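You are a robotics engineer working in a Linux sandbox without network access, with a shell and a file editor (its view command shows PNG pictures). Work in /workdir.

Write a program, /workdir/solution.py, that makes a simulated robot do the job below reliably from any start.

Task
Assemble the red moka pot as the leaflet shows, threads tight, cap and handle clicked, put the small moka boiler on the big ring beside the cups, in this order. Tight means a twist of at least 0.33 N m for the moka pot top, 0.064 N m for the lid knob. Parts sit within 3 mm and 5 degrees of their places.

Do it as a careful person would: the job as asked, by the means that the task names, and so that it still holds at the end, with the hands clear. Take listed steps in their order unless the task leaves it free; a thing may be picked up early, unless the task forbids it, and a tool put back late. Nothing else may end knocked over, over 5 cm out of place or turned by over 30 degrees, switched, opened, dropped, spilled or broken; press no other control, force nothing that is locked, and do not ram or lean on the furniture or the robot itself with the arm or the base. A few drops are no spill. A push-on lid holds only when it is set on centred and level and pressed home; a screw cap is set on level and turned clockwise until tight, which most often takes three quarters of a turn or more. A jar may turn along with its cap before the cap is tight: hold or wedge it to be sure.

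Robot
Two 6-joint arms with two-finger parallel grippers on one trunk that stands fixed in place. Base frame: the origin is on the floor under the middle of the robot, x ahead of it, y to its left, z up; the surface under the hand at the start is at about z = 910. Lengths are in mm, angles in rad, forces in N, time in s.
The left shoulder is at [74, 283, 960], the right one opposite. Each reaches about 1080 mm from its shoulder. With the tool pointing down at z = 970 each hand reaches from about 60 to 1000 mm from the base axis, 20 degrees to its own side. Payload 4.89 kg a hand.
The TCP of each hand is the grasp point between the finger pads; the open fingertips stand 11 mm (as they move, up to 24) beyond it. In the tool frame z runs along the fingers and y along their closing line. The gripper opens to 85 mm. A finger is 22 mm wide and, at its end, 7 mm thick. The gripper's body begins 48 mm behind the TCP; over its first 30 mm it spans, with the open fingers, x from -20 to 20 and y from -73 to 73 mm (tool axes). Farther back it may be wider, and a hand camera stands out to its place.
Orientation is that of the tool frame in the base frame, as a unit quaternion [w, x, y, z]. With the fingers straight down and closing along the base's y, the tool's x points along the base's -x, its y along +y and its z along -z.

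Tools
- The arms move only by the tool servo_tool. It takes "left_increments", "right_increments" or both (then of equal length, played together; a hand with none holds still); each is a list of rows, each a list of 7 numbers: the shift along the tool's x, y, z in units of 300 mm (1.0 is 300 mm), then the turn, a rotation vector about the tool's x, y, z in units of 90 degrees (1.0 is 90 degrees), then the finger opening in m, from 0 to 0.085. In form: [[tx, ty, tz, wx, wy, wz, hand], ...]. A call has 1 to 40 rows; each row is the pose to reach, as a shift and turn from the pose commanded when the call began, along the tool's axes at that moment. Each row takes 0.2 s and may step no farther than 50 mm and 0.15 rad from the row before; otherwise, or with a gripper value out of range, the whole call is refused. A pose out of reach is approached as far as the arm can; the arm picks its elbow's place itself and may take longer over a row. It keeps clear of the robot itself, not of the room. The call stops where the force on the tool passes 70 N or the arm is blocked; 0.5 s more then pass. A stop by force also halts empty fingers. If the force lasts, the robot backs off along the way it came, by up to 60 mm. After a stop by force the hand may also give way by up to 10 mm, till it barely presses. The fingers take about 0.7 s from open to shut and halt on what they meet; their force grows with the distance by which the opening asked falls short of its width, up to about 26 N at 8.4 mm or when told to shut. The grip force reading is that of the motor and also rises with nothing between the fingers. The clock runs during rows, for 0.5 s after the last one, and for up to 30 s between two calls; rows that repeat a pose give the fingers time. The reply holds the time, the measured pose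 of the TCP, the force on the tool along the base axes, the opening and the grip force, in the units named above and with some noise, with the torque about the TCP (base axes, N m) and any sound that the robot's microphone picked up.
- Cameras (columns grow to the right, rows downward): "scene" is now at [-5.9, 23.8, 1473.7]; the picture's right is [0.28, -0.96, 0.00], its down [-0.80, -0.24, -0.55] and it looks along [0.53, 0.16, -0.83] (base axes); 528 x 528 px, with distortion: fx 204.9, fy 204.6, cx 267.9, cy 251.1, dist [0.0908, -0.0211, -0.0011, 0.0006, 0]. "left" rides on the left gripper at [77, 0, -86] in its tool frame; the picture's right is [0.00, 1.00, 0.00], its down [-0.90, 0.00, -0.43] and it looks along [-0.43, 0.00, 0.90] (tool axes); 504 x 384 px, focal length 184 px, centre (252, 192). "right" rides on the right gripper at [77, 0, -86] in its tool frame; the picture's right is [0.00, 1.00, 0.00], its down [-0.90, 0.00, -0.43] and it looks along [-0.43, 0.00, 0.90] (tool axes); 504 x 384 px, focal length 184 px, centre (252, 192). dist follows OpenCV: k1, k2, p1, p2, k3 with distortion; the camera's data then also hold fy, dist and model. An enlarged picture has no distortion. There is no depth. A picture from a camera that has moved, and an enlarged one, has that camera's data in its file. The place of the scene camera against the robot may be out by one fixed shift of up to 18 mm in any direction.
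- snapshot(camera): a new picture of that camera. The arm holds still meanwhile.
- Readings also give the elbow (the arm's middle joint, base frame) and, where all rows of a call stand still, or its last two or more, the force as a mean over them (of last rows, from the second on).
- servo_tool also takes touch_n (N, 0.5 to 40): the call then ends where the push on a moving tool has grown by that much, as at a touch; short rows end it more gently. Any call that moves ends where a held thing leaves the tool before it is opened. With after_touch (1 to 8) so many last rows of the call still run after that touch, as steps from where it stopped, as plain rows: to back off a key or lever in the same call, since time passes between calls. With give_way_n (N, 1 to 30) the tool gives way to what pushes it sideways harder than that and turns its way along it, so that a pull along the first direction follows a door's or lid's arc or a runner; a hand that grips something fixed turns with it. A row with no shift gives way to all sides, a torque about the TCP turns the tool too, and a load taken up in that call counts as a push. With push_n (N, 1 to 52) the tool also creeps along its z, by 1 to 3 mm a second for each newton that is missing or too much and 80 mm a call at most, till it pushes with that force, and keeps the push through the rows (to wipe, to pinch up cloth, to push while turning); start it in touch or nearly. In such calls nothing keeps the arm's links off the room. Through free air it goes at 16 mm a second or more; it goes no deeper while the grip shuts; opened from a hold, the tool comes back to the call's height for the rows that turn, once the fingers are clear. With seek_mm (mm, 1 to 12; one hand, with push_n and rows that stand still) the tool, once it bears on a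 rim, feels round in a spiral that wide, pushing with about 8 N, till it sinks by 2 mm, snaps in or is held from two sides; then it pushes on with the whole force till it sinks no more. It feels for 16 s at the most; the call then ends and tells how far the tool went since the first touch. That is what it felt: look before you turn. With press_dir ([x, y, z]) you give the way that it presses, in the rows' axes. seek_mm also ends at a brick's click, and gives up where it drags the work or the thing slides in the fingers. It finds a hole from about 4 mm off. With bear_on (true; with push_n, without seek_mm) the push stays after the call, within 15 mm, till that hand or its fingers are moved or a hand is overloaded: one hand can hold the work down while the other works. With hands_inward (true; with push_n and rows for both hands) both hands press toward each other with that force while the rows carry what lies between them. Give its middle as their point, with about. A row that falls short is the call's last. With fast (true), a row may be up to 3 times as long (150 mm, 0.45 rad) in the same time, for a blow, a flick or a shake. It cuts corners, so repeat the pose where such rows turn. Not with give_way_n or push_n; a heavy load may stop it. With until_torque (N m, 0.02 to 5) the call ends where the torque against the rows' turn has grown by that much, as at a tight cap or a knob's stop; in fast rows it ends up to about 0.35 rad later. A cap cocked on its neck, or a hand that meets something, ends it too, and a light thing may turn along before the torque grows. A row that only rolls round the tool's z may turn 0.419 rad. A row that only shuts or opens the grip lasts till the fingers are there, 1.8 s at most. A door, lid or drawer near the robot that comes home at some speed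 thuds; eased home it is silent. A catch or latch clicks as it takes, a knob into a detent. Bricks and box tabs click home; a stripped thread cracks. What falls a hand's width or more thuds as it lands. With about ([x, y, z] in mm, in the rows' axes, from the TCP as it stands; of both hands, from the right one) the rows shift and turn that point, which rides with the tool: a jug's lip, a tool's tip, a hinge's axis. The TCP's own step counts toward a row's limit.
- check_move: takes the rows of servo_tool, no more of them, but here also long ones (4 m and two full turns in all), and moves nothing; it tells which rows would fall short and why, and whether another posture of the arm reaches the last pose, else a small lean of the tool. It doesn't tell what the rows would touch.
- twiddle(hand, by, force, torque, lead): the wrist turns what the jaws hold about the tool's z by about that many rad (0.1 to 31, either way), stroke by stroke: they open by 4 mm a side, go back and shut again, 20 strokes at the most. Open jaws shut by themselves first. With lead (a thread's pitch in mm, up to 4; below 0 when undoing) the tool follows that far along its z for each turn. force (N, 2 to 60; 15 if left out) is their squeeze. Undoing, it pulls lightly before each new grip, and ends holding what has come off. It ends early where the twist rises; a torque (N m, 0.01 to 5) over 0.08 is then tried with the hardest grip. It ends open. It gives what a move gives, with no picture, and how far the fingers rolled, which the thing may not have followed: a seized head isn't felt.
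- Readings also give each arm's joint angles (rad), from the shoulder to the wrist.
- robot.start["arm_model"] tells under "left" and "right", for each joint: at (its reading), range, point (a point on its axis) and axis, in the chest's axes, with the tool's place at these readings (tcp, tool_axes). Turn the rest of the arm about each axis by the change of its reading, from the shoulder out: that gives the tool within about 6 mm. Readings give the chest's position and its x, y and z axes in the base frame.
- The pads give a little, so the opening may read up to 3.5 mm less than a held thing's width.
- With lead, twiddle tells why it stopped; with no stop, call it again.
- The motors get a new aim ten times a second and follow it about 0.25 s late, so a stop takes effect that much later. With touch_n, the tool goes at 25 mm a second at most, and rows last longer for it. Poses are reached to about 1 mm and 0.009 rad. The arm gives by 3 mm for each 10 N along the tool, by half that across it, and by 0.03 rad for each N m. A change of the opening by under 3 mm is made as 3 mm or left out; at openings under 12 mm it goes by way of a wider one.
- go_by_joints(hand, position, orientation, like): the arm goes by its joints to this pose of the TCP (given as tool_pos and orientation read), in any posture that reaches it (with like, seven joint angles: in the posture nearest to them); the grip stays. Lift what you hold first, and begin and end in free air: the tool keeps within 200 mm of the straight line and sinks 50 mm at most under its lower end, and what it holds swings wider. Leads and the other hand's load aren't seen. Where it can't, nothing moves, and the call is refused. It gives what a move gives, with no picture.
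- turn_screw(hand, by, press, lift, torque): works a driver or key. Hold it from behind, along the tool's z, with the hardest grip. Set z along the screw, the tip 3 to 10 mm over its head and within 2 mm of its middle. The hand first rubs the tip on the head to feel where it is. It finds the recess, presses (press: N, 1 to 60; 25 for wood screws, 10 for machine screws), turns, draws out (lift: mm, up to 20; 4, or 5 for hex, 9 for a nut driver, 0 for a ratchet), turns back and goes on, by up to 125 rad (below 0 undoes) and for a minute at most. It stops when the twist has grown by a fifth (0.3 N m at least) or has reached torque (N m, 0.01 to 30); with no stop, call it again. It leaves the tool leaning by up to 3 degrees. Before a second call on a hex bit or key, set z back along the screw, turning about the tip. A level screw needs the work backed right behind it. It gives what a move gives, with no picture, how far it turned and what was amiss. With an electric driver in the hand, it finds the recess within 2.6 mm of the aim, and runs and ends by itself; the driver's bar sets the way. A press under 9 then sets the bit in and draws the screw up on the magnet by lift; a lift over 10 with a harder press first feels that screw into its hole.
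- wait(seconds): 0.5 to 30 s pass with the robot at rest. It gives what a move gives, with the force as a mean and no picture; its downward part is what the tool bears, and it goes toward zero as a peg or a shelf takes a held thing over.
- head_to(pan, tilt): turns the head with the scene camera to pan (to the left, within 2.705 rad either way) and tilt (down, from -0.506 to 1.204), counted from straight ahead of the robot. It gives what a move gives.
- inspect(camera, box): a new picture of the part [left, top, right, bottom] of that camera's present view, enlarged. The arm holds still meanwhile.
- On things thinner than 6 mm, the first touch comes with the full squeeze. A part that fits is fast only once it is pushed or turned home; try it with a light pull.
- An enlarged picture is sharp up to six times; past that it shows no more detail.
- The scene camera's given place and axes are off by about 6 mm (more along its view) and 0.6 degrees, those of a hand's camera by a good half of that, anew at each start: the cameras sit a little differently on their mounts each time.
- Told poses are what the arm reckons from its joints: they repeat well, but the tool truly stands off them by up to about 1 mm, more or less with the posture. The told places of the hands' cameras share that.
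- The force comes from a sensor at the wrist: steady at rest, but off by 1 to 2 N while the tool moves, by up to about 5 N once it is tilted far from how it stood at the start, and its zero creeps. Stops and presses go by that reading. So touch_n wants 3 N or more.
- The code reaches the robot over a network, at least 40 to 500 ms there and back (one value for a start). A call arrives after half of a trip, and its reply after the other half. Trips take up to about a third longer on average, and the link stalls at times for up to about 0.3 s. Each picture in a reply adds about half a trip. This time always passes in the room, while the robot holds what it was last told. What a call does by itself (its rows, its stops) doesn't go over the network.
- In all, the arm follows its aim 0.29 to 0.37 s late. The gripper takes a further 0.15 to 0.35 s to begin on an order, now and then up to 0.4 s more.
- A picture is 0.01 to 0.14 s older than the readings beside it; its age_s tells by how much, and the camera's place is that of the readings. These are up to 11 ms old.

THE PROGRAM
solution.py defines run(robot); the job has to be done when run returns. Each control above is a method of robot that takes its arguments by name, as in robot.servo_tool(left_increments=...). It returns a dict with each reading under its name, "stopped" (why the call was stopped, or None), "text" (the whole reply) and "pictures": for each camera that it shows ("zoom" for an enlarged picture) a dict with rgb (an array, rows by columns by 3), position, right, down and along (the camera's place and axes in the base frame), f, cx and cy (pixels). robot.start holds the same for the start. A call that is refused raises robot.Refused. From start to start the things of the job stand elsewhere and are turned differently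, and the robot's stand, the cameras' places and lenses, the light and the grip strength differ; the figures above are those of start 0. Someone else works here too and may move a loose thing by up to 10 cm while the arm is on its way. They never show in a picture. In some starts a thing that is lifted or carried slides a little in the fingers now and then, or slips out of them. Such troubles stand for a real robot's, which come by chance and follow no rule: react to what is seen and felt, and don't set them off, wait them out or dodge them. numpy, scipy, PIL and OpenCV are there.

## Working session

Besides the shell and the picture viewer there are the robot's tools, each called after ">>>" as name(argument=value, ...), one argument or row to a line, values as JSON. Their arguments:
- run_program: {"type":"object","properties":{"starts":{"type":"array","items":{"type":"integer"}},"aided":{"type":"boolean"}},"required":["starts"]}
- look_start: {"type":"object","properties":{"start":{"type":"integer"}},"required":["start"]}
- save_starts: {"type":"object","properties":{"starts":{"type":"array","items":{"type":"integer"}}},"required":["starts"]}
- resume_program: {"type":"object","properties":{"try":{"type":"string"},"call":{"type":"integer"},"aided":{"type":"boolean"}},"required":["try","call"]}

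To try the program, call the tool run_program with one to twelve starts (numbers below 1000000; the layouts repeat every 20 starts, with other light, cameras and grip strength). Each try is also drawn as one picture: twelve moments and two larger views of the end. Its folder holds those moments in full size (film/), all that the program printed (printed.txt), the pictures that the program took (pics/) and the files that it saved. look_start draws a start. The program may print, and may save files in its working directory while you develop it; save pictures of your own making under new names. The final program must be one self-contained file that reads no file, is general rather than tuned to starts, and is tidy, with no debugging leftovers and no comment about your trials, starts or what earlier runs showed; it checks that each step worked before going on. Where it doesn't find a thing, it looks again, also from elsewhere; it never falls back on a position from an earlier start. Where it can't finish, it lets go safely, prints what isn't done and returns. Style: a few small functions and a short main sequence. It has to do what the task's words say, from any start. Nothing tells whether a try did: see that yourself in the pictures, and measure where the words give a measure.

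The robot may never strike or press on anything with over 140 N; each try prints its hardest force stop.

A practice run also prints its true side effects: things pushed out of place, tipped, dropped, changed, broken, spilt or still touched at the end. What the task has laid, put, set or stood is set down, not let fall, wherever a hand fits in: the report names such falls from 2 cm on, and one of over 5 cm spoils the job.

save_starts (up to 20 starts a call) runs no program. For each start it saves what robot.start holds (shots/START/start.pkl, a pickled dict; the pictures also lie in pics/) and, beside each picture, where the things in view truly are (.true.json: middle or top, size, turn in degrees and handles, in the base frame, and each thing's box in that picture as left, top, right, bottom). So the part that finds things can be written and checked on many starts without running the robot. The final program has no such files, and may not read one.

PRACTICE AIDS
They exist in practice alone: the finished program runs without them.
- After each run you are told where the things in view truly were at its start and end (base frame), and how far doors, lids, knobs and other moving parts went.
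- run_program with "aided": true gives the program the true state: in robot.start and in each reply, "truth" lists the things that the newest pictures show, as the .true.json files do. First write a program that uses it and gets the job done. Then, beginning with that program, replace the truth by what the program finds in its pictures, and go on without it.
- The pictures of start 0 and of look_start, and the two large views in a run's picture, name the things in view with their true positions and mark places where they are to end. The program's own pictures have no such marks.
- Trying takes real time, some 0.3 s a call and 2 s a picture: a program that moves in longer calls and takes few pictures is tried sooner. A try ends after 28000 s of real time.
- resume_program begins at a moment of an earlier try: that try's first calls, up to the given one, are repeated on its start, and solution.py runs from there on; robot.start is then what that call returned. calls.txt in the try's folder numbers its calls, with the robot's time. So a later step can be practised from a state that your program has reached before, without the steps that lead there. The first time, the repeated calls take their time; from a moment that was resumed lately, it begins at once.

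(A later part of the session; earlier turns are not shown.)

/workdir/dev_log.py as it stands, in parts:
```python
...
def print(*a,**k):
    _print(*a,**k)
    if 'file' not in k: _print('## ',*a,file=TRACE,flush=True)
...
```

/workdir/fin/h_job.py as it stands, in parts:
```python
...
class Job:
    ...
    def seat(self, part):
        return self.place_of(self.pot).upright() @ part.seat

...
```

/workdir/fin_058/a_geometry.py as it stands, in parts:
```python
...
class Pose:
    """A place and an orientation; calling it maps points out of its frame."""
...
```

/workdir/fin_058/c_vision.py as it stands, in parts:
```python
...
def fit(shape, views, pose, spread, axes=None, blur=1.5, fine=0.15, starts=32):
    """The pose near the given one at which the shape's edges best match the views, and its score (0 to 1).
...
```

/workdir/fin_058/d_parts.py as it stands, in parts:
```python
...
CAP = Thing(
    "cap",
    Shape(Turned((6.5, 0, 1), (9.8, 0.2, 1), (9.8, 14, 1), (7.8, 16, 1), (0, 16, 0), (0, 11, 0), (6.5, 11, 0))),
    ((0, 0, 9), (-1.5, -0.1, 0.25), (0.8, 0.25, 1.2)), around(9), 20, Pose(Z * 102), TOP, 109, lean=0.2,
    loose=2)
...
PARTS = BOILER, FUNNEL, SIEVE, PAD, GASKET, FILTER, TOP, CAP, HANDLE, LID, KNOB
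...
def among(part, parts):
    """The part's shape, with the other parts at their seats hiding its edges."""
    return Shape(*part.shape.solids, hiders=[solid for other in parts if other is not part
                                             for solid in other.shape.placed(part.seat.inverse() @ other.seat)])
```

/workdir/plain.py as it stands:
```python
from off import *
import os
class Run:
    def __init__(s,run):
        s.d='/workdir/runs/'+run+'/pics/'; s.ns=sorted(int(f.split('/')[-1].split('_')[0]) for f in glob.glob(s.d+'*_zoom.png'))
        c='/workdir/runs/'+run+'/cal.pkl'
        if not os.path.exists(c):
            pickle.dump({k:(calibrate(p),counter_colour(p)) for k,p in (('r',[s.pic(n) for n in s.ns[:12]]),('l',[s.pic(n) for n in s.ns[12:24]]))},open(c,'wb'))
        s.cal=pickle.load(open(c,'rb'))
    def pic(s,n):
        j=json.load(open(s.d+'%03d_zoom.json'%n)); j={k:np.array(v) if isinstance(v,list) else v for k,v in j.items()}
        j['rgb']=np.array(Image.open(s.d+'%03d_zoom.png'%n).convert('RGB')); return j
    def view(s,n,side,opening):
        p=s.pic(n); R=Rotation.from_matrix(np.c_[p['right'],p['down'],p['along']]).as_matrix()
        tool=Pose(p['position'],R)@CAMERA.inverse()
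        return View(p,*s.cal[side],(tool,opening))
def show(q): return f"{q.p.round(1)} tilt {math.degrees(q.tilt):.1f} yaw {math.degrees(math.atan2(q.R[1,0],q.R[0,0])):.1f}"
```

View /workdir/pics/m229.png

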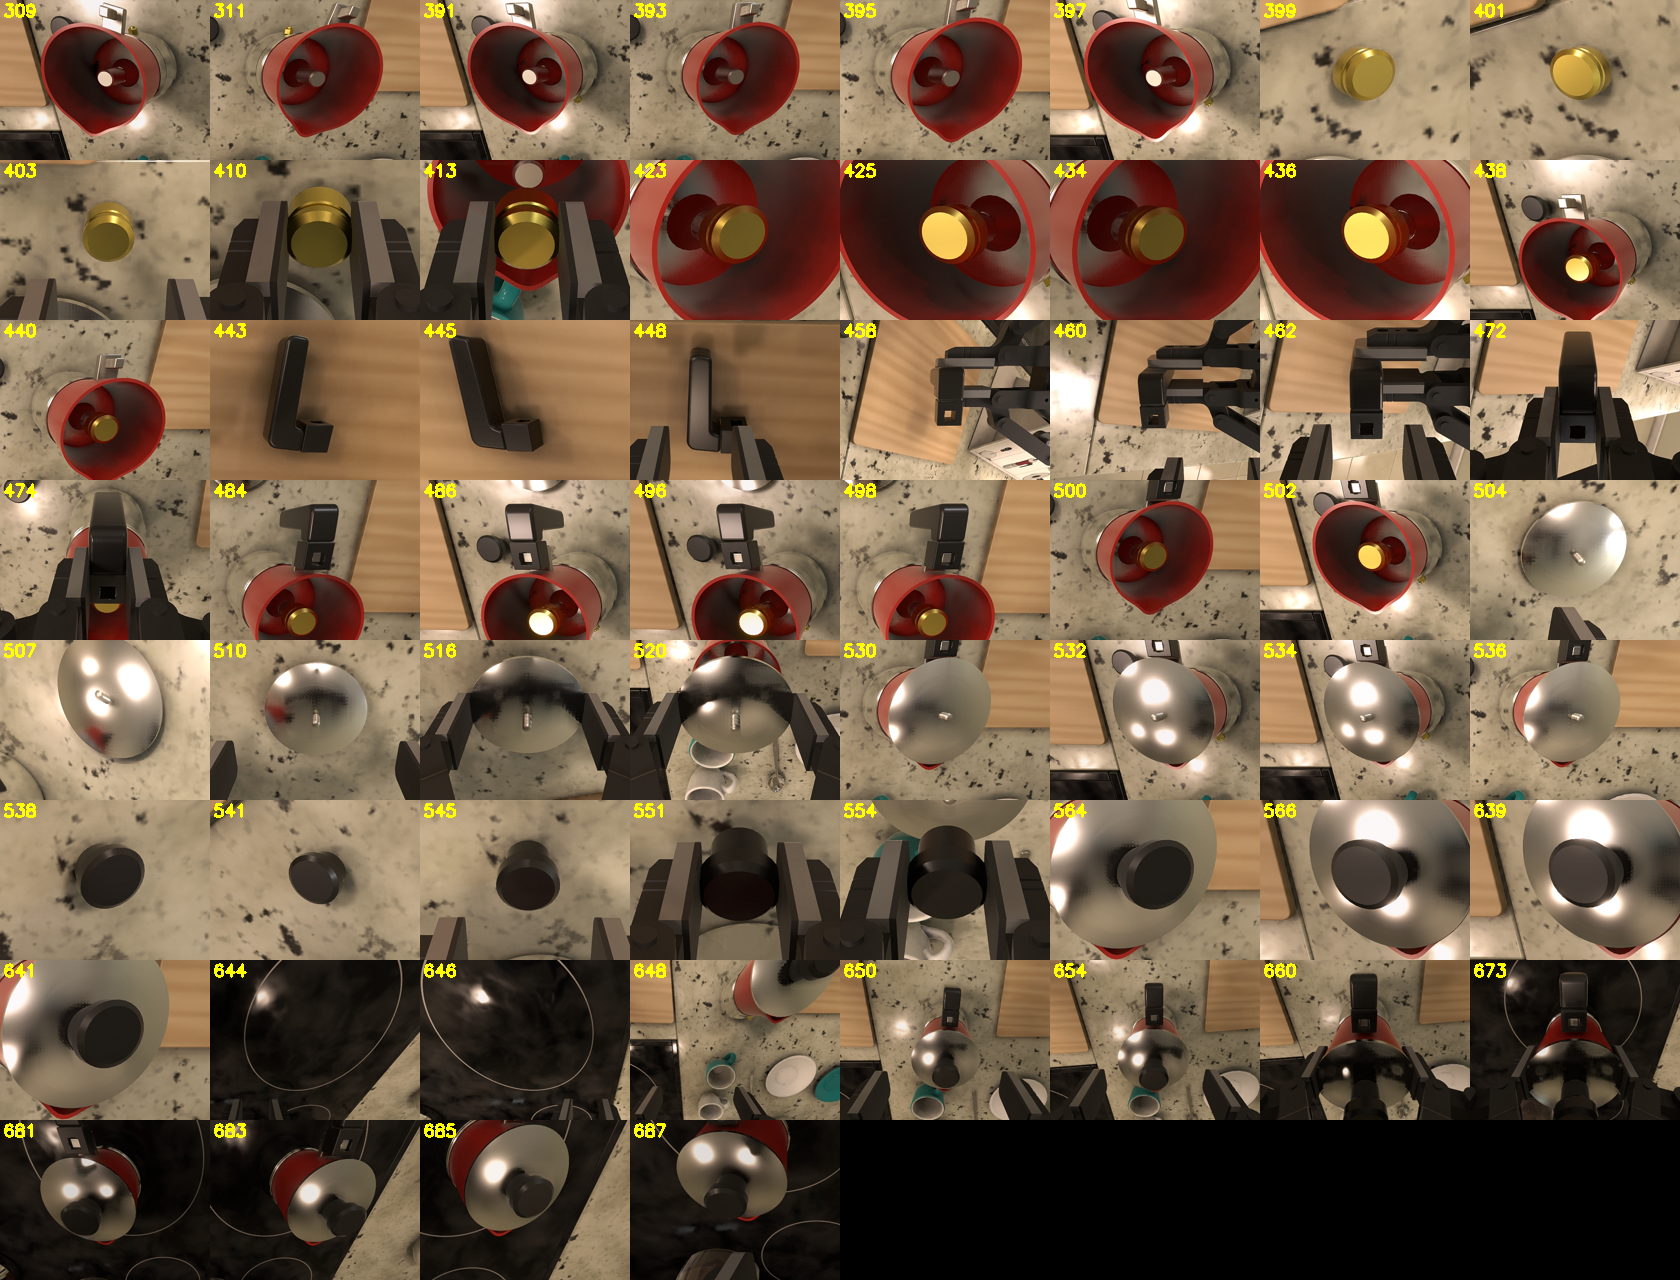

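```bash
cd /workdir; export OMP_NUM_THREADS=1 OPENBLAS_NUM_THREADS=1; cat > t_229.py <<'E'
from plain import *
r=Run('059_start229')
built=list(PARTS[:7]); seat=Pose([607,157,910])@CAP.seat
print('nominal',seat.p, CAP.loose, CAP.shape.middle)
for pair in (423,425),(434,436),(500,502):
    V=[r.view(n,'l',0) for n in pair]
    q,sc=fit(among(CAP,built),V,seat,(8,8,3,.05,.05,0),blur=3,starts=64); q,sc=fit(among(CAP,built),V,q,(1,1,2,.05,.05,0))
    print(pair,show(q),round(sc,2),'middle',q(CAP.shape.middle).round(1))
E
python3 t_229.py; grep -h "heard: snap" -B3 -A6 runs/04[57]_start1*/trace.txt | grep -c snap; grep -h "fit_on_pot cap" runs/04[57]_start1*/trace.txt | awk '{print $(NF-4)}' | sort | uniq -c
```

```text
nominal [ 607.  157. 1012.] 2 [-0.  0.  8.]
(423, 425) [ 608.2  156.  1012.3] tilt 0.2 yaw -0.0 0.78 middle [ 608.2  156.  1020.3]
(434, 436) [ 608.6  156.3 1011.4] tilt 0.1 yaw -0.0 0.77 middle [ 608.5  156.3 1019.4]
(500, 502) [ 609.   155.8 1011. ] tilt 0.4 yaw -0.0 0.61 middle [ 608.9  155.8 1019. ]
46
     22 1012.0
     24 1014.0
```

```bash
cd /workdir; export OMP_NUM_THREADS=1 OPENBLAS_NUM_THREADS=1; grep -h -A28 "> put_in left cap\|> put_in right cap" runs/058_start169/trace.txt | cut -c1-220 | head -60; python3 - <<'E'
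import glob
fs=sorted(int(f.split('/')[-1].split('_')[0]) for f in glob.glob('/workdir/runs/059_start229/pics/*_zoom.png'))
calls=[l.split() for l in open('/workdir/runs/059_start229/calls.txt')]
ins=[int(c[0]) for c in calls if c[-1]=='inspect']
m=dict(zip(fs,ins)); print({k:m[k] for k in (410,413,423,425,434,436,484,486,496,498)})
for c in calls[m[413]-1:m[436]]: print(*c)
E
```

```text
  # > put_in left cap  real 1092 cpu 111
407 676.6 l 2  [464.5, 59.1, 986.0] F [1.6, 0.4, -1.1] T [-0.06, 0.25, -0.01] g 19.0 33.0 J6 1.791 
408 681.3 l 19  [608.9, 157.9, 1080.1] F [1.4, -0.6, -0.2] T [0.09, 0.22, 0.01] g 19.0 32.9 J6 0.209 
409 inspect left 122
  # check_hold cap 0.64 at [ 609.5  157.3 1047.4] d [ 0.2 -0.2 -0.1] rot [ 0.2 -0.3  0.1] tilt 0.4 yaw -76 true [609.0, 158.0] foot 1048.0 tilt 0 yaw -175.0
  # check_hold cap 0.64 at [ 609.5  157.3 1047.4] d [ 0.2 -0.2 -0.1] rot [ 0.2 -0.3  0.2] tilt 0.4 yaw -76 true [609.0, 158.0] foot 1048.0 tilt 0 yaw -175.0
410 683.1 l 2  [609.8, 157.8, 1075.0] F [0.6, 0.3, 0.1] T [-0.05, 0.11, 0.01] g 19.0 33.0 J6 0.209 
411 684.8 l 4 touch_n=4 [609.4, 157.6, 1058.9] F [1.3, 0.1, -0.3] T [-0.01, 0.2, 0.02] g 19.0 33.0 J6 0.209 
412 685.8 l 1 touch_n=4 [609.4, 157.7, 1059.0] F [1.3, 0.1, 0.1] T [-0.01, 0.21, 0.02] g 19.0 32.6 J6 0.209 
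413 687.0 l 2  [609.5, 157.5, 1059.2] F [0.7, 0.0, -0.1] T [0.01, 0.12, 0.01] g 19.0 33.0 J6 0.211 
414 689.7 l 10 touch_n=4 [609.6, 157.7, 1045.5] F [0.8, -0.4, 1.1] T [0.04, 0.16, 0.01] g 19.0 32.8 J6 0.211 stopped in row 10 (left hand): the force on the tool changed by as much as was asked; the commanded pose now li
  # release cap foot [ 609.9  157.3 1012.8] tilt 0.2
415 691.2 l 1  [609.2, 158.4, 1045.5] F [2.1, 0.0, 0.4] T [-0.01, 0.3, 0.02] g 25.8 0.0 J6 0.209 
416 692.6 l 3  [609.2, 158.4, 1066.5] F [1.5, 0.3, -1.2] T [-0.04, 0.23, -0.01] g 25.8 0.1 J6 0.209 
  # > see_on_pot cap real 1119 cpu 112
417 693.9 l 2  [609.5, 158.6, 1078.6] F [1.4, 0.0, -0.3] T [0.0, 0.21, -0.02] g 25.8 0.1 J6 0.209 
418 695.6 l 4  [665.9, 234.9, 1109.4] F [1.6, -0.4, -0.3] T [0.05, 0.23, 0.0] g 25.8 0.1 J6 0.079 
419 inspect left 123
420 697.9 l 6  [665.3, 78.9, 1110.1] F [1.8, 0.6, -0.4] T [-0.08, 0.29, 0.0] g 25.8 0.1 J6 0.312 
421 inspect left 124
  # fit_on_pot cap 0.63 at [ 609.7  157.5 1012.5] d [0.2 0.4 0.9] rot [-0.  -0.1  0. ] tilt 0.1 yaw 179 true [609.0, 158.0] foot 1014.0 tilt 0 yaw -174.0
  # > click left cap real 1124 cpu 112
422 700.6 l 6  [609.7, 157.6, 1076.9] F [2.7, 0.4, 0.0] T [-0.07, 0.39, 0.0] g 0.0 35.3 J6 0.216 
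423 701.9 l 2  [609.8, 157.3, 1060.1] F [1.5, -0.1, 0.6] T [0.01, 0.22, 0.01] g 0.0 35.6 J6 0.216 
424 703.8 l 7 touch_n=4 [609.4, 157.7, 1053.3] F [1.8, -0.3, 1.8] T [0.05, 0.28, 0.0] g 0.0 34.2 J6 0.216 stopped in row 6 (left hand): the force on the tool changed by as much as was asked; the commanded pose now lies o
425 705.4 l 4 push_n=16 [609.5, 157.6, 1052.1] F [0.2, 0.6, 14.9] T [0.05, 0.35, 0.01] g 0.0 33.4 J6 0.216 heard: snap
426 706.8 l 3  [609.6, 157.5, 1052.2] F [1.6, 0.0, 4.9] T [0.04, 0.31, 0.01] g 0.0 33.3 J6 0.216 
427 708.1 l 2  [609.6, 157.5, 1052.3] F [1.9, 0.0, 3.0] T [0.03, 0.3, 0.01] g 0.0 34.0 J6 0.216 
428 709.3 l 2  [610.0, 157.3, 1081.6] F [1.4, 0.1, -1.4] T [-0.02, 0.22, -0.02] g 0.0 35.2 J6 0.216 
{410: 369, 413: 372, 423: 382, 425: 384, 434: 392, 436: 394, 484: 440, 486: 442, 496: 451, 498: 453}
372 581.4 s inspect
373 582.8 s servo_tool
374 584.3 s servo_tool
375 585.2 s servo_tool
376 586.4 s servo_tool
377 588.9 s servo_tool
378 590.8 s servo_tool
379 592.2 s servo_tool
380 593.4 s servo_tool
381 594.9 s servo_tool
382 595.0 s inspect
383 597.0 s servo_tool
384 597.2 s inspect
385 599.5 s servo_tool
386 600.8 s servo_tool
387 602.7 s servo_tool
388 604.2 s servo_tool
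389 605.3 s servo_tool
390 606.5 s servo_tool
391 608.1 s servo_tool
392 608.2 s inspect
393 610.2 s servo_tool
394 610.3 s inspect
```

>>> run_program(
  starts=[221,223,225,226,227,228,230,231,4017,51234],
)

```text
start 221: the program ran to its end; ended at 1151 s after 616 calls; force stops 0; side effects: none; picture: runs/060_start221/film.png
truly, at the start (base frame, mm): small moka boiler middle [525.0, -33.0, 939.0], turned -124.0 degrees; moka pot funnel middle [578.0, 275.0, 936.0], turned -32.0 degrees; sieve insert middle [532.0, 366.0, 918.0], turned 29.0 degrees; coffee pad middle [335.0, 5.0, 916.0], turned -176.0 degrees; rubber gasket middle [395.0, 225.0, 929.0], turned -90.0 degrees; filter disc middle [395.0, 125.0, 928.0], turned -90.0 degrees; moka pot lid middle [585.0, -303.0, 924.0], turned -58.0 degrees; moka pot top middle [521.0, -150.0, 956.0], turned -136.0 degrees; splash cap middle [439.0, -17.0, 918.0], turned 95.0 degrees; moka pot handle middle [390.0, -257.0, 926.0], turned -88.0 degrees; lid knob middle [388.0, -36.0, 920.0], turned -80.0 degrees; big ring beside the cups top [745.0, -345.0, 912.0], turned -90.0 degrees; long beech board middle [440.0, 175.0, 924.0], turned -90.0 degrees; saucer middle [700.0, 250.0, 918.0], turned -90.0 degrees; saucer middle [680.0, 110.0, 918.0], turned -90.0 degrees; short beech board middle [443.0, -270.0, 914.0], turned -88.0 degrees
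truly, at the end (base frame, mm): small moka boiler middle [746.0, -345.0, 941.0], turned 83.0 degrees; moka pot funnel middle [744.0, -345.0, 946.0], turned 174.0 degrees; sieve insert middle [744.0, -344.0, 960.0], turned -155.0 degrees; coffee pad middle [743.0, -344.0, 961.0], turned -2.0 degrees; rubber gasket middle [743.0, -344.0, 972.0], turned 113.0 degrees; filter disc middle [743.0, -344.0, 974.0], turned -170.0 degrees; moka pot lid middle [743.0, -345.0, 1045.0], turned -96.0 degrees; moka pot top middle [740.0, -345.0, 999.0], turned -180.0 degrees; splash cap middle [744.0, -345.0, 1022.0], turned 110.0 degrees; moka pot handle middle [692.0, -345.0, 1004.0], turned 179.0 degrees; lid knob middle [743.0, -345.0, 1058.0], turned -163.0 degrees; big ring beside the cups top [745.0, -345.0, 912.0], turned -90.0 degrees; moka pot leaflet middle [453.0, -635.0, 1043.0], turned -95.0 degrees; espresso maker lid middle [910.0, -628.0, 1080.0], turned to -0.0 degrees (shut 0.0, open 108.0)
truly, parts that move: swing-top jar lid turns from 0 (shut) to 192 (open) degrees: 192 at the start, 192 to 192 on the way, 192 at the end; front left ring knob turns from 0 (shut) to 285 (open) degrees: 0 at the start, 0 to 0 on the way, 0 at the end; rear left ring knob turns from 0 (shut) to 285 (open) degrees: 0 at the start, 0 to 0 on the way, 0 at the end; espresso maker lid turns from 0 (shut) to 108 (open) degrees: -0 at the start, -0 to -0 on the way, -0 at the end; kitchen scale tare button slides from 0 (shut) to 2 (open) mm: -0 at the start, -0 to -0 on the way, -0 at the end; top cutlery unit drawer slides from 0 (shut) to 475 (open) mm: 0 at the start, 0 to 0 on the way, 0 at the end; pantry cupboard drawer slides from 0 (shut) to 475 (open) mm: 0 at the start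, 0 to 0 on the way, 0 at the end; oven mode dial turns from 0 (shut) to 270 (open) degrees: 0 at the start, 0 to 0 on the way, 0 at the end
The moka pot is assembled and stands on the ring.

start 223: the program ran to its end; ended at 996 s after 617 calls; force stops 0; side effects: none; picture: runs/060_start223/film.png
truly, at the start (base frame, mm): small moka boiler middle [486.0, 10.0, 939.0], turned 173.0 degrees; moka pot funnel middle [425.0, 434.0, 944.0], turned 101.0 degrees; sieve insert middle [375.0, 166.0, 923.0], turned 140.0 degrees; coffee pad middle [567.0, 326.0, 916.0], turned 0.0 degrees; rubber gasket middle [380.0, 361.0, 929.0], turned -89.0 degrees; filter disc middle [382.0, 261.0, 928.0], turned -89.0 degrees; moka pot lid middle [579.0, -249.0, 924.0], turned -90.0 degrees; moka pot top middle [392.0, -249.0, 958.0], turned -101.0 degrees; splash cap middle [345.0, -20.0, 918.0], turned -31.0 degrees; moka pot handle middle [387.0, -161.0, 926.0], turned -90.0 degrees; lid knob middle [417.0, -109.0, 928.0], turned -163.0 degrees; big ring beside the cups top [745.0, -245.0, 912.0], turned -90.0 degrees; saucer middle [680.0, 210.0, 918.0], turned -90.0 degrees; saucer middle [700.0, 350.0, 918.0], turned -90.0 degrees; long beech board middle [426.0, 313.0, 924.0], turned -89.0 degrees; kitchen scale tare button middle [664.0, 485.0, 929.0], slid to -0.0 (shut 0.0, open 2.0)
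truly, at the end (base frame, mm): small moka boiler middle [744.0, -247.0, 941.0], turned -13.0 degrees; moka pot funnel middle [745.0, -245.0, 946.0], turned -84.0 degrees; coffee pad middle [746.0, -245.0, 961.0], turned 19.0 degrees; moka pot lid middle [744.0, -245.0, 1045.0], turned 17.0 degrees; moka pot top middle [740.0, -245.0, 999.0], turned -180.0 degrees; moka pot handle middle [692.0, -245.0, 1004.0], turned 180.0 degrees; lid knob middle [744.0, -245.0, 1058.0], turned 81.0 degrees; big ring beside the cups top [745.0, -245.0, 912.0], turned -90.0 degrees; moka pot leaflet middle [455.0, -537.0, 1043.0], turned -99.0 degrees
truly, parts that move: kitchen scale tare button slides from 0 (shut) to 2 (open) mm: -0 at the start, -0 to -0 on the way, -0 at the end; espresso maker lid turns from 0 (shut) to 108 (open) degrees: -0 at the start, -0 to -0 on the way, -0 at the end; swing-top jar lid turns from 0 (shut) to 192 (open) degrees: 192 at the start, 192 to 192 on the way, 192 at the end; rear left ring knob turns from 0 (shut) to 285 (open) degrees: 0 at the start, 0 to 0 on the way, 0 at the end; front left ring knob turns from 0 (shut) to 285 (open) degrees: 0 at the start, 0 to 0 on the way, 0 at the end; pantry cupboard drawer slides from 0 (shut) to 475 (open) mm: 0 at the start, 0 to 0 on the way, 0 at the end; top cutlery unit drawer slides from 0 (shut) to 475 (open) mm: 0 at the start, 0 to 0 on the way, 0 at the end; oven mode dial turns from 0 (shut) to 270 (open) degrees: 0 at the start, 0 to 0 on the way, 0 at the end
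Trouble: the thing has slipped out of the fingers
The moka pot is assembled and stands on the ring.

start 225: the program ran to its end; ended at 1217 s after 658 calls; force stops 0; side effects: none; picture: runs/060_start225/film.png
truly, at the start (base frame, mm): small moka boiler middle [415.0, 10.0, 939.0], turned -165.0 degrees; moka pot funnel middle [507.0, 121.0, 936.0], turned 11.0 degrees; sieve insert middle [401.0, 115.0, 918.0], turned 29.0 degrees; coffee pad middle [312.0, 64.0, 916.0], turned 49.0 degrees; rubber gasket middle [355.0, 349.0, 929.0], turned -95.0 degrees; filter disc middle [345.0, 250.0, 928.0], turned -95.0 degrees; moka pot lid middle [537.0, -219.0, 924.0], turned 15.0 degrees; moka pot top middle [403.0, -236.0, 958.0], turned 18.0 degrees; splash cap middle [370.0, -67.0, 926.0], turned -158.0 degrees; moka pot handle middle [337.0, -161.0, 926.0], turned -90.0 degrees; lid knob middle [313.0, -27.0, 920.0], turned 154.0 degrees; big ring beside the cups top [695.0, -245.0, 912.0], turned -90.0 degrees; saucer middle [630.0, 210.0, 918.0], turned -90.0 degrees; espresso cup middle [595.0, 30.0, 938.0], turned 150.0 degrees; short beech board middle [390.0, -175.0, 914.0], turned -90.0 degrees; teaspoon middle [680.0, 125.0, 917.0], turned 5.0 degrees
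truly, at the end (base frame, mm): small moka boiler middle [696.0, -242.0, 941.0], turned -169.0 degrees; moka pot funnel middle [696.0, -245.0, 946.0], turned 7.0 degrees; sieve insert middle [696.0, -244.0, 960.0], turned 97.0 degrees; coffee pad middle [695.0, -244.0, 961.0], turned 74.0 degrees; rubber gasket middle [697.0, -245.0, 972.0], turned -113.0 degrees; filter disc middle [696.0, -245.0, 974.0], turned -102.0 degrees; moka pot lid middle [696.0, -244.0, 1045.0], turned -32.0 degrees; moka pot top middle [692.0, -244.0, 999.0], turned 180.0 degrees; splash cap middle [696.0, -244.0, 1024.0], turned 142.0 degrees; moka pot handle middle [644.0, -244.0, 1004.0], turned 179.0 degrees; lid knob middle [696.0, -244.0, 1058.0], turned 127.0 degrees; big ring beside the cups top [695.0, -245.0, 912.0], turned -90.0 degrees; moka pot leaflet middle [396.0, -575.0, 1043.0], turned -97.0 degrees; espresso maker lid middle [860.0, -528.0, 1080.0], turned to -0.0 degrees (shut 0.0, open 108.0); kitchen scale tare button middle [614.0, 485.0, 929.0], slid to -0.0 (shut 0.0, open 2.0)
truly, parts that move: kitchen scale tare button slides from 0 (shut) to 2 (open) mm: -0 at the start, -0 to -0 on the way, -0 at the end; espresso maker lid turns from 0 (shut) to 108 (open) degrees: -0 at the start, -0 to -0 on the way, -0 at the end; swing-top jar lid turns from 0 (shut) to 192 (open) degrees: 192 at the start, 192 to 192 on the way, 192 at the end; front left ring knob turns from 0 (shut) to 285 (open) degrees: 0 at the start, 0 to 0 on the way, 0 at the end; rear left ring knob turns from 0 (shut) to 285 (open) degrees: 0 at the start, 0 to 0 on the way, 0 at the end; timer dial turns from 0 (shut) to 300 (open) degrees: 0 at the start, 0 to 0 on the way, 0 at the end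; swing-top jar clasp turns from 0 (shut) to 75 (open) degrees: 33 at the start, 33 to 33 on the way, 33 at the end; top cutlery unit drawer slides from 0 (shut) to 475 (open) mm: 0 at the start, 0 to 0 on the way, 0 at the end
Trouble: the thing has slipped out of the fingers
Trouble: the gasket does not sit right
The moka pot is assembled and stands on the ring.

start 226: the program ran to its end; ended at 1139 s after 604 calls; force stops 0; side effects: none; picture: runs/060_start226/film.png
truly, at the start (base frame, mm): small moka boiler middle [498.0, 85.0, 939.0], turned -84.0 degrees; moka pot funnel middle [563.0, 314.0, 944.0], turned 90.0 degrees; sieve insert middle [548.0, 170.0, 918.0], turned -141.0 degrees; coffee pad middle [464.0, 169.0, 916.0], turned 121.0 degrees; rubber gasket middle [429.0, 410.0, 929.0], turned -87.0 degrees; filter disc middle [434.0, 310.0, 928.0], turned -87.0 degrees; moka pot lid middle [532.0, -177.0, 927.0], turned -119.0 degrees; moka pot top middle [521.0, -16.0, 955.0], turned 38.0 degrees; splash cap middle [428.0, 26.0, 918.0], turned -14.0 degrees; moka pot handle middle [375.0, -91.0, 926.0], turned -97.0 degrees; lid knob middle [341.0, 93.0, 920.0], turned 46.0 degrees; big ring beside the cups top [745.0, -195.0, 912.0], turned -90.0 degrees; short beech board middle [425.0, -112.0, 914.0], turned -97.0 degrees; long beech board middle [476.0, 362.0, 924.0], turned -87.0 degrees; espresso cup middle [645.0, 80.0, 938.0], turned 150.0 degrees; saucer middle [680.0, 260.0, 918.0], turned -90.0 degrees
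truly, at the end (base frame, mm): small moka boiler middle [742.0, -195.0, 941.0], turned -74.0 degrees; moka pot funnel middle [744.0, -194.0, 946.0], turned 99.0 degrees; sieve insert middle [744.0, -194.0, 960.0], turned -69.0 degrees; coffee pad middle [744.0, -194.0, 961.0], turned 158.0 degrees; rubber gasket middle [744.0, -194.0, 972.0], turned -77.0 degrees; filter disc middle [743.0, -194.0, 974.0], turned -4.0 degrees; moka pot lid middle [745.0, -195.0, 1045.0], turned -116.0 degrees; moka pot top middle [740.0, -195.0, 999.0], turned 180.0 degrees; splash cap middle [744.0, -195.0, 1022.0], turned -89.0 degrees; moka pot handle middle [692.0, -194.0, 1004.0], turned 179.0 degrees; lid knob middle [745.0, -195.0, 1058.0], turned -8.0 degrees; big ring beside the cups top [745.0, -195.0, 912.0], turned -90.0 degrees; moka pot leaflet middle [447.0, -472.0, 1043.0], turned -98.0 degrees; long beech board middle [476.0, 362.0, 924.0], turned -87.0 degrees; kitchen scale tare button middle [664.0, 535.0, 929.0], slid to -0.0 (shut 0.0, open 2.0)
truly, parts that move: kitchen scale tare button slides from 0 (shut) to 2 (open) mm: -0 at the start, -0 to -0 on the way, -0 at the end; espresso maker lid turns from 0 (shut) to 108 (open) degrees: -0 at the start, -0 to -0 on the way, -0 at the end; swing-top jar lid turns from 0 (shut) to 192 (open) degrees: 192 at the start, 192 to 192 on the way, 192 at the end; rear left ring knob turns from 0 (shut) to 285 (open) degrees: 0 at the start, 0 to 0 on the way, 0 at the end; top cutlery unit drawer slides from 0 (shut) to 475 (open) mm: 0 at the start, 0 to 0 on the way, 0 at the end; pantry cupboard drawer slides from 0 (shut) to 475 (open) mm: 0 at the start, 0 to 0 on the way, 0 at the end; oven mode dial turns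 from 0 (shut) to 270 (open) degrees: 0 at the start, 0 to 0 on the way, 0 at the end
The moka pot is assembled and stands on the ring.

start 227: the program ran to its end; ended at 1085 s after 625 calls; force stops 0; side effects: none; picture: runs/060_start227/film.png
truly, at the start (base frame, mm): small moka boiler middle [522.0, 26.0, 939.0], turned -73.0 degrees; moka pot funnel middle [599.0, 203.0, 936.0], turned -42.0 degrees; sieve insert middle [569.0, 115.0, 924.0], turned -89.0 degrees; coffee pad middle [544.0, 347.0, 924.0], turned -110.0 degrees; rubber gasket middle [422.0, 304.0, 929.0], turned -89.0 degrees; filter disc middle [423.0, 204.0, 928.0], turned -89.0 degrees; moka pot lid middle [389.0, -279.0, 929.0], turned 87.0 degrees; moka pot top middle [635.0, -168.0, 953.0], turned -61.0 degrees; splash cap middle [391.0, 27.0, 918.0], turned -40.0 degrees; moka pot handle middle [437.0, -211.0, 926.0], turned -90.0 degrees; lid knob middle [407.0, -46.0, 920.0], turned -58.0 degrees; big ring beside the cups top [795.0, -295.0, 912.0], turned -90.0 degrees; long beech board middle [467.0, 255.0, 924.0], turned -89.0 degrees; short beech board middle [490.0, -225.0, 914.0], turned -90.0 degrees; saucer middle [730.0, 160.0, 918.0], turned -90.0 degrees; saucer middle [750.0, 300.0, 918.0], turned -90.0 degrees
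truly, at the end (base frame, mm): small moka boiler middle [795.0, -297.0, 941.0], turned -19.0 degrees; moka pot funnel middle [796.0, -295.0, 946.0], turned 26.0 degrees; sieve insert middle [796.0, -296.0, 960.0], turned 43.0 degrees; coffee pad middle [796.0, -296.0, 961.0], turned -56.0 degrees; rubber gasket middle [796.0, -295.0, 972.0], turned -33.0 degrees; filter disc middle [796.0, -296.0, 974.0], turned -68.0 degrees; moka pot lid middle [797.0, -295.0, 1045.0], turned 169.0 degrees; moka pot top middle [792.0, -295.0, 999.0], turned 180.0 degrees; splash cap middle [796.0, -295.0, 1022.0], turned -84.0 degrees; moka pot handle middle [744.0, -295.0, 1004.0], turned 179.0 degrees; lid knob middle [797.0, -295.0, 1058.0], turned 9.0 degrees; big ring beside the cups top [795.0, -295.0, 912.0], turned -90.0 degrees; moka pot leaflet middle [504.0, -577.0, 1043.0], turned -95.0 degrees
truly, parts that move: swing-top jar lid turns from 0 (shut) to 192 (open) degrees: 192 at the start, 192 to 192 on the way, 192 at the end; rear left ring knob turns from 0 (shut) to 285 (open) degrees: 0 at the start, 0 to 0 on the way, 0 at the end; espresso maker lid turns from 0 (shut) to 108 (open) degrees: -0 at the start, -0 to -0 on the way, -0 at the end; kitchen scale tare button slides from 0 (shut) to 2 (open) mm: -0 at the start, -0 to -0 on the way, -0 at the end; top cutlery unit drawer slides from 0 (shut) to 475 (open) mm: 0 at the start, 0 to 0 on the way, 0 at the end; pantry cupboard drawer slides from 0 (shut) to 475 (open) mm: 0 at the start, 0 to 0 on the way, 0 at the end; oven mode dial turns from 0 (shut) to 270 (open) degrees: 0 at the start, 0 to 0 on the way, 0 at the end; oven temperature dial turns from 0 (shut) to 260 (open) degrees: 0 at the start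, 0 to 0 on the way, 0 at the end
The moka pot is assembled and stands on the ring.

start 228: the program ran to its end; ended at 1047 s after 606 calls; force stops 0; side effects: none; picture: runs/060_start228/film.png
truly, at the start (base frame, mm): small moka boiler middle [502.0, -25.0, 939.0], turned 13.0 degrees; moka pot funnel middle [528.0, 277.0, 944.0], turned -116.0 degrees; sieve insert middle [525.0, 442.0, 918.0], turned 176.0 degrees; coffee pad middle [611.0, 79.0, 916.0], turned 3.0 degrees; rubber gasket middle [445.0, 275.0, 929.0], turned -90.0 degrees; filter disc middle [445.0, 175.0, 928.0], turned -90.0 degrees; moka pot lid middle [627.0, -320.0, 924.0], turned -109.0 degrees; moka pot top middle [607.0, -166.0, 955.0], turned -122.0 degrees; splash cap middle [403.0, -5.0, 918.0], turned 17.0 degrees; moka pot handle middle [439.0, -212.0, 926.0], turned -89.0 degrees; lid knob middle [367.0, -265.0, 920.0], turned 78.0 degrees; big ring beside the cups top [795.0, -295.0, 912.0], turned -90.0 degrees; short beech board middle [492.0, -225.0, 914.0], turned -89.0 degrees; long beech board middle [490.0, 225.0, 924.0], turned -90.0 degrees
truly, at the end (base frame, mm): small moka boiler middle [795.0, -293.0, 941.0], turned 158.0 degrees; moka pot funnel middle [794.0, -296.0, 946.0], turned 28.0 degrees; sieve insert middle [794.0, -296.0, 960.0], turned -115.0 degrees; coffee pad middle [794.0, -296.0, 961.0], turned 148.0 degrees; rubber gasket middle [794.0, -296.0, 972.0], turned 54.0 degrees; filter disc middle [795.0, -296.0, 974.0], turned 112.0 degrees; moka pot lid middle [793.0, -295.0, 1045.0], turned -132.0 degrees; moka pot top middle [790.0, -295.0, 999.0], turned 180.0 degrees; splash cap middle [794.0, -295.0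, 1022.0], turned 77.0 degrees; moka pot handle middle [742.0, -295.0, 1004.0], turned 179.0 degrees; lid knob middle [793.0, -295.0, 1058.0], turned 39.0 degrees; big ring beside the cups top [795.0, -295.0, 912.0], turned -90.0 degrees; moka pot leaflet middle [497.0, -618.0, 1043.0], turned -98.0 degrees
truly, parts that move: swing-top jar lid turns from 0 (shut) to 192 (open) degrees: 192 at the start, 192 to 192 on the way, 192 at the end; rear left ring knob turns from 0 (shut) to 285 (open) degrees: 0 at the start, 0 to 0 on the way, 0 at the end; espresso maker lid turns from 0 (shut) to 108 (open) degrees: -0 at the start, -0 to -0 on the way, -0 at the end; kitchen scale tare button slides from 0 (shut) to 2 (open) mm: -0 at the start, -0 to -0 on the way, -0 at the end; top cutlery unit drawer slides from 0 (shut) to 475 (open) mm: 0 at the start, 0 to 0 on the way, 0 at the end; pantry cupboard drawer slides from 0 (shut) to 475 (open) mm: 0 at the start, 0 to 0 on the way, 0 at the end; oven mode dial turns from 0 (shut) to 270 (open) degrees: 0 at the start, 0 to 0 on the way, 0 at the end; oven temperature dial turns from 0 (shut) to 260 (open) degrees: 0 at the start, 0 to 0 on the way, 0 at the end
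The moka pot is assembled and stands on the ring.

start 230: the program ran to its end; ended at 1066 s after 598 calls; force stops 0; side effects: none; picture: runs/060_start230/film.png
truly, at the start (base frame, mm): small moka boiler middle [617.0, 17.0, 939.0], turned -171.0 degrees; moka pot funnel middle [582.0, 466.0, 936.0], turned 28.0 degrees; sieve insert middle [425.0, 267.0, 918.0], turned -125.0 degrees; coffee pad middle [513.0, 76.0, 922.0], turned 108.0 degrees; rubber gasket middle [526.0, 265.0, 929.0], turned -91.0 degrees; filter disc middle [525.0, 165.0, 928.0], turned -91.0 degrees; moka pot lid middle [657.0, -256.0, 926.0], turned -164.0 degrees; moka pot top middle [644.0, -121.0, 957.0], turned 155.0 degrees; splash cap middle [493.0, -26.0, 918.0], turned -39.0 degrees; moka pot handle middle [487.0, -161.0, 926.0], turned -90.0 degrees; lid knob middle [574.0, -206.0, 928.0], turned 116.0 degrees; big ring beside the cups top [845.0, -245.0, 912.0], turned -90.0 degrees; short beech board middle [540.0, -175.0, 914.0], turned -90.0 degrees; long beech board middle [570.0, 214.0, 924.0], turned -91.0 degrees; moka pot leaflet middle [543.0, -541.0, 1043.0], turned -98.0 degrees; oven mode dial middle [425.0, -280.0, 802.0], turned to 0.0 degrees (shut 0.0, open 270.0)
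truly, at the end (base frame, mm): small moka boiler middle [849.0, -247.0, 941.0], turned 49.0 degrees; moka pot funnel middle [846.0, -245.0, 946.0], turned -113.0 degrees; sieve insert middle [847.0, -244.0, 960.0], turned 96.0 degrees; coffee pad middle [847.0, -245.0, 961.0], turned 8.0 degrees; rubber gasket middle [847.0, -245.0, 972.0], turned 127.0 degrees; filter disc middle [847.0, -244.0, 974.0], turned 126.0 degrees; moka pot lid middle [846.0, -246.0, 1045.0], turned -175.0 degrees; moka pot top middle [843.0, -246.0, 999.0], turned -180.0 degrees; splash cap middle [847.0, -245.0, 1024.0], turned -24.0 degrees; moka pot handle middle [794.0, -246.0, 1004.0], turned -179.0 degrees; lid knob middle [846.0, -246.0, 1058.0], turned 76.0 degrees; big ring beside the cups top [845.0, -245.0, 912.0], turned -90.0 degrees; moka pot leaflet middle [543.0, -541.0, 1043.0], turned -98.0 degrees
truly, parts that move: oven mode dial turns from 0 (shut) to 270 (open) degrees: 0 at the start, 0 to 0 on the way, 0 at the end; swing-top jar lid turns from 0 (shut) to 192 (open) degrees: 192 at the start, 192 to 192 on the way, 192 at the end; espresso maker lid turns from 0 (shut) to 108 (open) degrees: -0 at the start, -0 to -0 on the way, -0 at the end; kitchen scale tare button slides from 0 (shut) to 2 (open) mm: -0 at the start, -0 to -0 on the way, -0 at the end; pantry cupboard drawer slides from 0 (shut) to 475 (open) mm: 0 at the start, 0 to 0 on the way, 0 at the end; top cutlery unit drawer slides from 0 (shut) to 475 (open) mm: 0 at the start, 0 to 0 on the way, 0 at the end
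The moka pot is assembled and stands on the ring.

start 231: the program ran to its end; ended at 1330 s after 745 calls; force stops 0; side effects: none; picture: runs/060_start231/film.png
truly, at the start (base frame, mm): small moka boiler middle [529.0, 50.0, 939.0], turned -34.0 degrees; moka pot funnel middle [440.0, 430.0, 936.0], turned -102.0 degrees; sieve insert middle [597.0, 433.0, 918.0], turned -180.0 degrees; coffee pad middle [622.0, 153.0, 916.0], turned 15.0 degrees; rubber gasket middle [431.0, 304.0, 929.0], turned -89.0 degrees; filter disc middle [432.0, 204.0, 928.0], turned -89.0 degrees; moka pot lid middle [502.0, -258.0, 930.0], turned -12.0 degrees; moka pot top middle [582.0, -88.0, 957.0], turned -174.0 degrees; splash cap middle [382.0, -85.0, 918.0], turned 104.0 degrees; moka pot handle middle [437.0, -161.0, 926.0], turned -90.0 degrees; lid knob middle [369.0, -176.0, 920.0], turned 124.0 degrees; big ring beside the cups top [795.0, -245.0, 912.0], turned -90.0 degrees; short beech board middle [490.0, -175.0, 914.0], turned -90.0 degrees; long beech board middle [476.0, 255.0, 924.0], turned -89.0 degrees; moka pot leaflet middle [514.0, -538.0, 1043.0], turned -98.0 degrees
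truly, at the end (base frame, mm): small moka boiler middle [796.0, -243.0, 941.0], turned 170.0 degrees; moka pot funnel middle [796.0, -245.0, 946.0], turned 102.0 degrees; sieve insert middle [796.0, -245.0, 960.0], turned -34.0 degrees; coffee pad middle [796.0, -246.0, 961.0], turned -124.0 degrees; rubber gasket middle [796.0, -246.0, 972.0], turned 115.0 degrees; filter disc middle [796.0, -246.0, 974.0], turned 113.0 degrees; moka pot lid middle [796.0, -245.0, 1045.0], turned 7.0 degrees; moka pot top middle [792.0, -245.0, 999.0], turned 180.0 degrees; splash cap middle [796.0, -245.0, 1022.0], turned 77.0 degrees; moka pot handle middle [743.0, -245.0, 1004.0], turned 179.0 degrees; lid knob middle [796.0, -245.0, 1058.0], turned 70.0 degrees; big ring beside the cups top [795.0, -245.0, 912.0], turned -90.0 degrees; moka pot leaflet middle [514.0, -538.0, 1043.0], turned -98.0 degrees
truly, parts that move: oven mode dial turns from 0 (shut) to 270 (open) degrees: 0 at the start, 0 to 0 on the way, 0 at the end; swing-top jar lid turns from 0 (shut) to 192 (open) degrees: 192 at the start, 192 to 192 on the way, 192 at the end; espresso maker lid turns from 0 (shut) to 108 (open) degrees: -0 at the start, -0 to -0 on the way, -0 at the end; kitchen scale tare button slides from 0 (shut) to 2 (open) mm: -0 at the start, -0 to -0 on the way, -0 at the end; pantry cupboard drawer slides from 0 (shut) to 475 (open) mm: 0 at the start, 0 to 0 on the way, 0 at the end; top cutlery unit drawer slides from 0 (shut) to 475 (open) mm: 0 at the start, 0 to 0 on the way, 0 at the end; rear left ring knob turns from 0 (shut) to 285 (open) degrees: 0 at the start, 0 to 0 on the way, 0 at the end; oven temperature dial turns from 0 (shut) to 260 (open) degrees: 0 at the start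, 0 to 0 on the way, 0 at the end
Trouble: the fingers do not close on the thing as they should
Trouble: the sieve is not where it was seen
The moka pot is assembled and stands on the ring.

start 4017: the program ran to its end; ended at 1066 s after 633 calls; force stops 0; side effects: none; picture: runs/060_start4017/film.png
truly, at the start (base frame, mm): small moka boiler middle [659.0, 17.0, 939.0], turned 93.0 degrees; moka pot funnel middle [702.0, 436.0, 936.0], turned 17.0 degrees; sieve insert middle [529.0, 76.0, 923.0], turned 121.0 degrees; coffee pad middle [565.0, 341.0, 924.0], turned -39.0 degrees; rubber gasket middle [595.0, 269.0, 929.0], turned -93.0 degrees; filter disc middle [589.0, 170.0, 928.0], turned -93.0 degrees; moka pot lid middle [666.0, -200.0, 930.0], turned -177.0 degrees; moka pot top middle [554.0, -18.0, 950.0], turned 96.0 degrees; splash cap middle [481.0, -179.0, 918.0], turned 102.0 degrees; moka pot handle middle [537.0, -211.0, 926.0], turned -90.0 degrees; lid knob middle [722.0, -100.0, 920.0], turned -55.0 degrees; big ring beside the cups top [895.0, -295.0, 912.0], turned -90.0 degrees; short beech board middle [590.0, -225.0, 914.0], turned -90.0 degrees; long beech board middle [637.0, 217.0, 924.0], turned -93.0 degrees; moka pot leaflet middle [604.0, -583.0, 1043.0], turned -100.0 degrees; oven mode dial middle [475.0, -330.0, 802.0], turned to 0.0 degrees (shut 0.0, open 270.0)
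truly, at the end (base frame, mm): small moka boiler middle [894.0, -297.0, 941.0], turned -32.0 degrees; moka pot funnel middle [895.0, -295.0, 946.0], turned -108.0 degrees; sieve insert middle [895.0, -294.0, 960.0], turned 68.0 degrees; coffee pad middle [895.0, -294.0, 961.0], turned -105.0 degrees; rubber gasket middle [895.0, -296.0, 972.0], turned 93.0 degrees; filter disc middle [895.0, -296.0, 974.0], turned -145.0 degrees; moka pot lid middle [896.0, -295.0, 1045.0], turned 82.0 degrees; moka pot top middle [891.0, -295.0, 999.0], turned -180.0 degrees; splash cap middle [895.0, -295.0, 1022.0], turned 57.0 degrees; moka pot handle middle [843.0, -296.0, 1004.0], turned -180.0 degrees; lid knob middle [896.0, -295.0, 1058.0], turned -80.0 degrees; big ring beside the cups top [895.0, -295.0, 912.0], turned -90.0 degrees; moka pot leaflet middle [604.0, -583.0, 1043.0], turned -100.0 degrees
truly, parts that move: oven mode dial turns from 0 (shut) to 270 (open) degrees: 0 at the start, 0 to 0 on the way, 0 at the end; top cutlery unit drawer slides from 0 (shut) to 475 (open) mm: 0 at the start, 0 to 0 on the way, 0 at the end; swing-top jar lid turns from 0 (shut) to 192 (open) degrees: 192 at the start, 192 to 192 on the way, 192 at the end; kitchen scale tare button slides from 0 (shut) to 2 (open) mm: -0 at the start, -0 to -0 on the way, -0 at the end; pantry cupboard drawer slides from 0 (shut) to 475 (open) mm: 0 at the start, 0 to 0 on the way, 0 at the end; espresso maker lid turns from 0 (shut) to 108 (open) degrees: -0 at the start, -0 to -0 on the way, -0 at the end
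Trouble: the thing has slipped out of the fingers
The moka pot is assembled and stands on the ring.

start 51234: the program ran to its end; ended at 1006 s after 591 calls; force stops 0; side effects: none; picture: runs/060_start51234/film.png
truly, at the start (base frame, mm): small moka boiler middle [661.0, -44.0, 939.0], turned -133.0 degrees; moka pot funnel middle [725.0, 257.0, 936.0], turned 125.0 degrees; sieve insert middle [638.0, 376.0, 918.0], turned -163.0 degrees; coffee pad middle [616.0, -180.0, 924.0], turned -96.0 degrees; rubber gasket middle [543.0, 220.0, 929.0], turned -93.0 degrees; filter disc middle [538.0, 120.0, 928.0], turned -93.0 degrees; moka pot lid middle [690.0, -327.0, 930.0], turned -35.0 degrees; moka pot top middle [537.0, -81.0, 950.0], turned -37.0 degrees; splash cap middle [533.0, -188.0, 926.0], turned -55.0 degrees; moka pot handle middle [550.0, -262.0, 926.0], turned -91.0 degrees; lid knob middle [564.0, -381.0, 928.0], turned -169.0 degrees; big ring beside the cups top [895.0, -345.0, 912.0], turned -90.0 degrees; long beech board middle [585.0, 167.0, 924.0], turned -93.0 degrees; short beech board middle [602.0, -277.0, 914.0], turned -91.0 degrees; moka pot leaflet middle [602.0, -636.0, 1043.0], turned -99.0 degrees; oven mode dial middle [475.0, -380.0, 802.0], turned to 0.0 degrees (shut 0.0, open 270.0)
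truly, at the end (base frame, mm): small moka boiler middle [896.0, -343.0, 941.0], turned 176.0 degrees; moka pot funnel middle [896.0, -345.0, 946.0], turned 74.0 degrees; sieve insert middle [896.0, -345.0, 960.0], turned 143.0 degrees; coffee pad middle [896.0, -346.0, 961.0], turned -85.0 degrees; rubber gasket middle [896.0, -345.0, 972.0], turned -144.0 degrees; filter disc middle [896.0, -345.0, 974.0], turned 168.0 degrees; moka pot lid middle [896.0, -345.0, 1045.0], turned -154.0 degrees; moka pot top middle [897.0, -341.0, 999.0], turned 75.0 degrees; splash cap middle [896.0, -345.0, 1022.0], turned -100.0 degrees; moka pot handle middle [910.0, -295.0, 1004.0], turned 74.0 degrees; lid knob middle [896.0, -345.0, 1058.0], turned -1.0 degrees; big ring beside the cups top [895.0, -345.0, 912.0], turned -90.0 degrees; moka pot leaflet middle [602.0, -636.0, 1043.0], turned -99.0 degrees
truly, parts that move: oven mode dial turns from 0 (shut) to 270 (open) degrees: 0 at the start, 0 to 0 on the way, 0 at the end; top cutlery unit drawer slides from 0 (shut) to 475 (open) mm: 0 at the start, 0 to 0 on the way, 0 at the end; swing-top jar lid turns from 0 (shut) to 192 (open) degrees: 192 at the start, 192 to 192 on the way, 192 at the end; kitchen scale tare button slides from 0 (shut) to 2 (open) mm: -0 at the start, -0 to -0 on the way, -0 at the end; pantry cupboard drawer slides from 0 (shut) to 475 (open) mm: 0 at the start, 0 to 0 on the way, 0 at the end
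The moka pot is assembled and stands on the ring.
```

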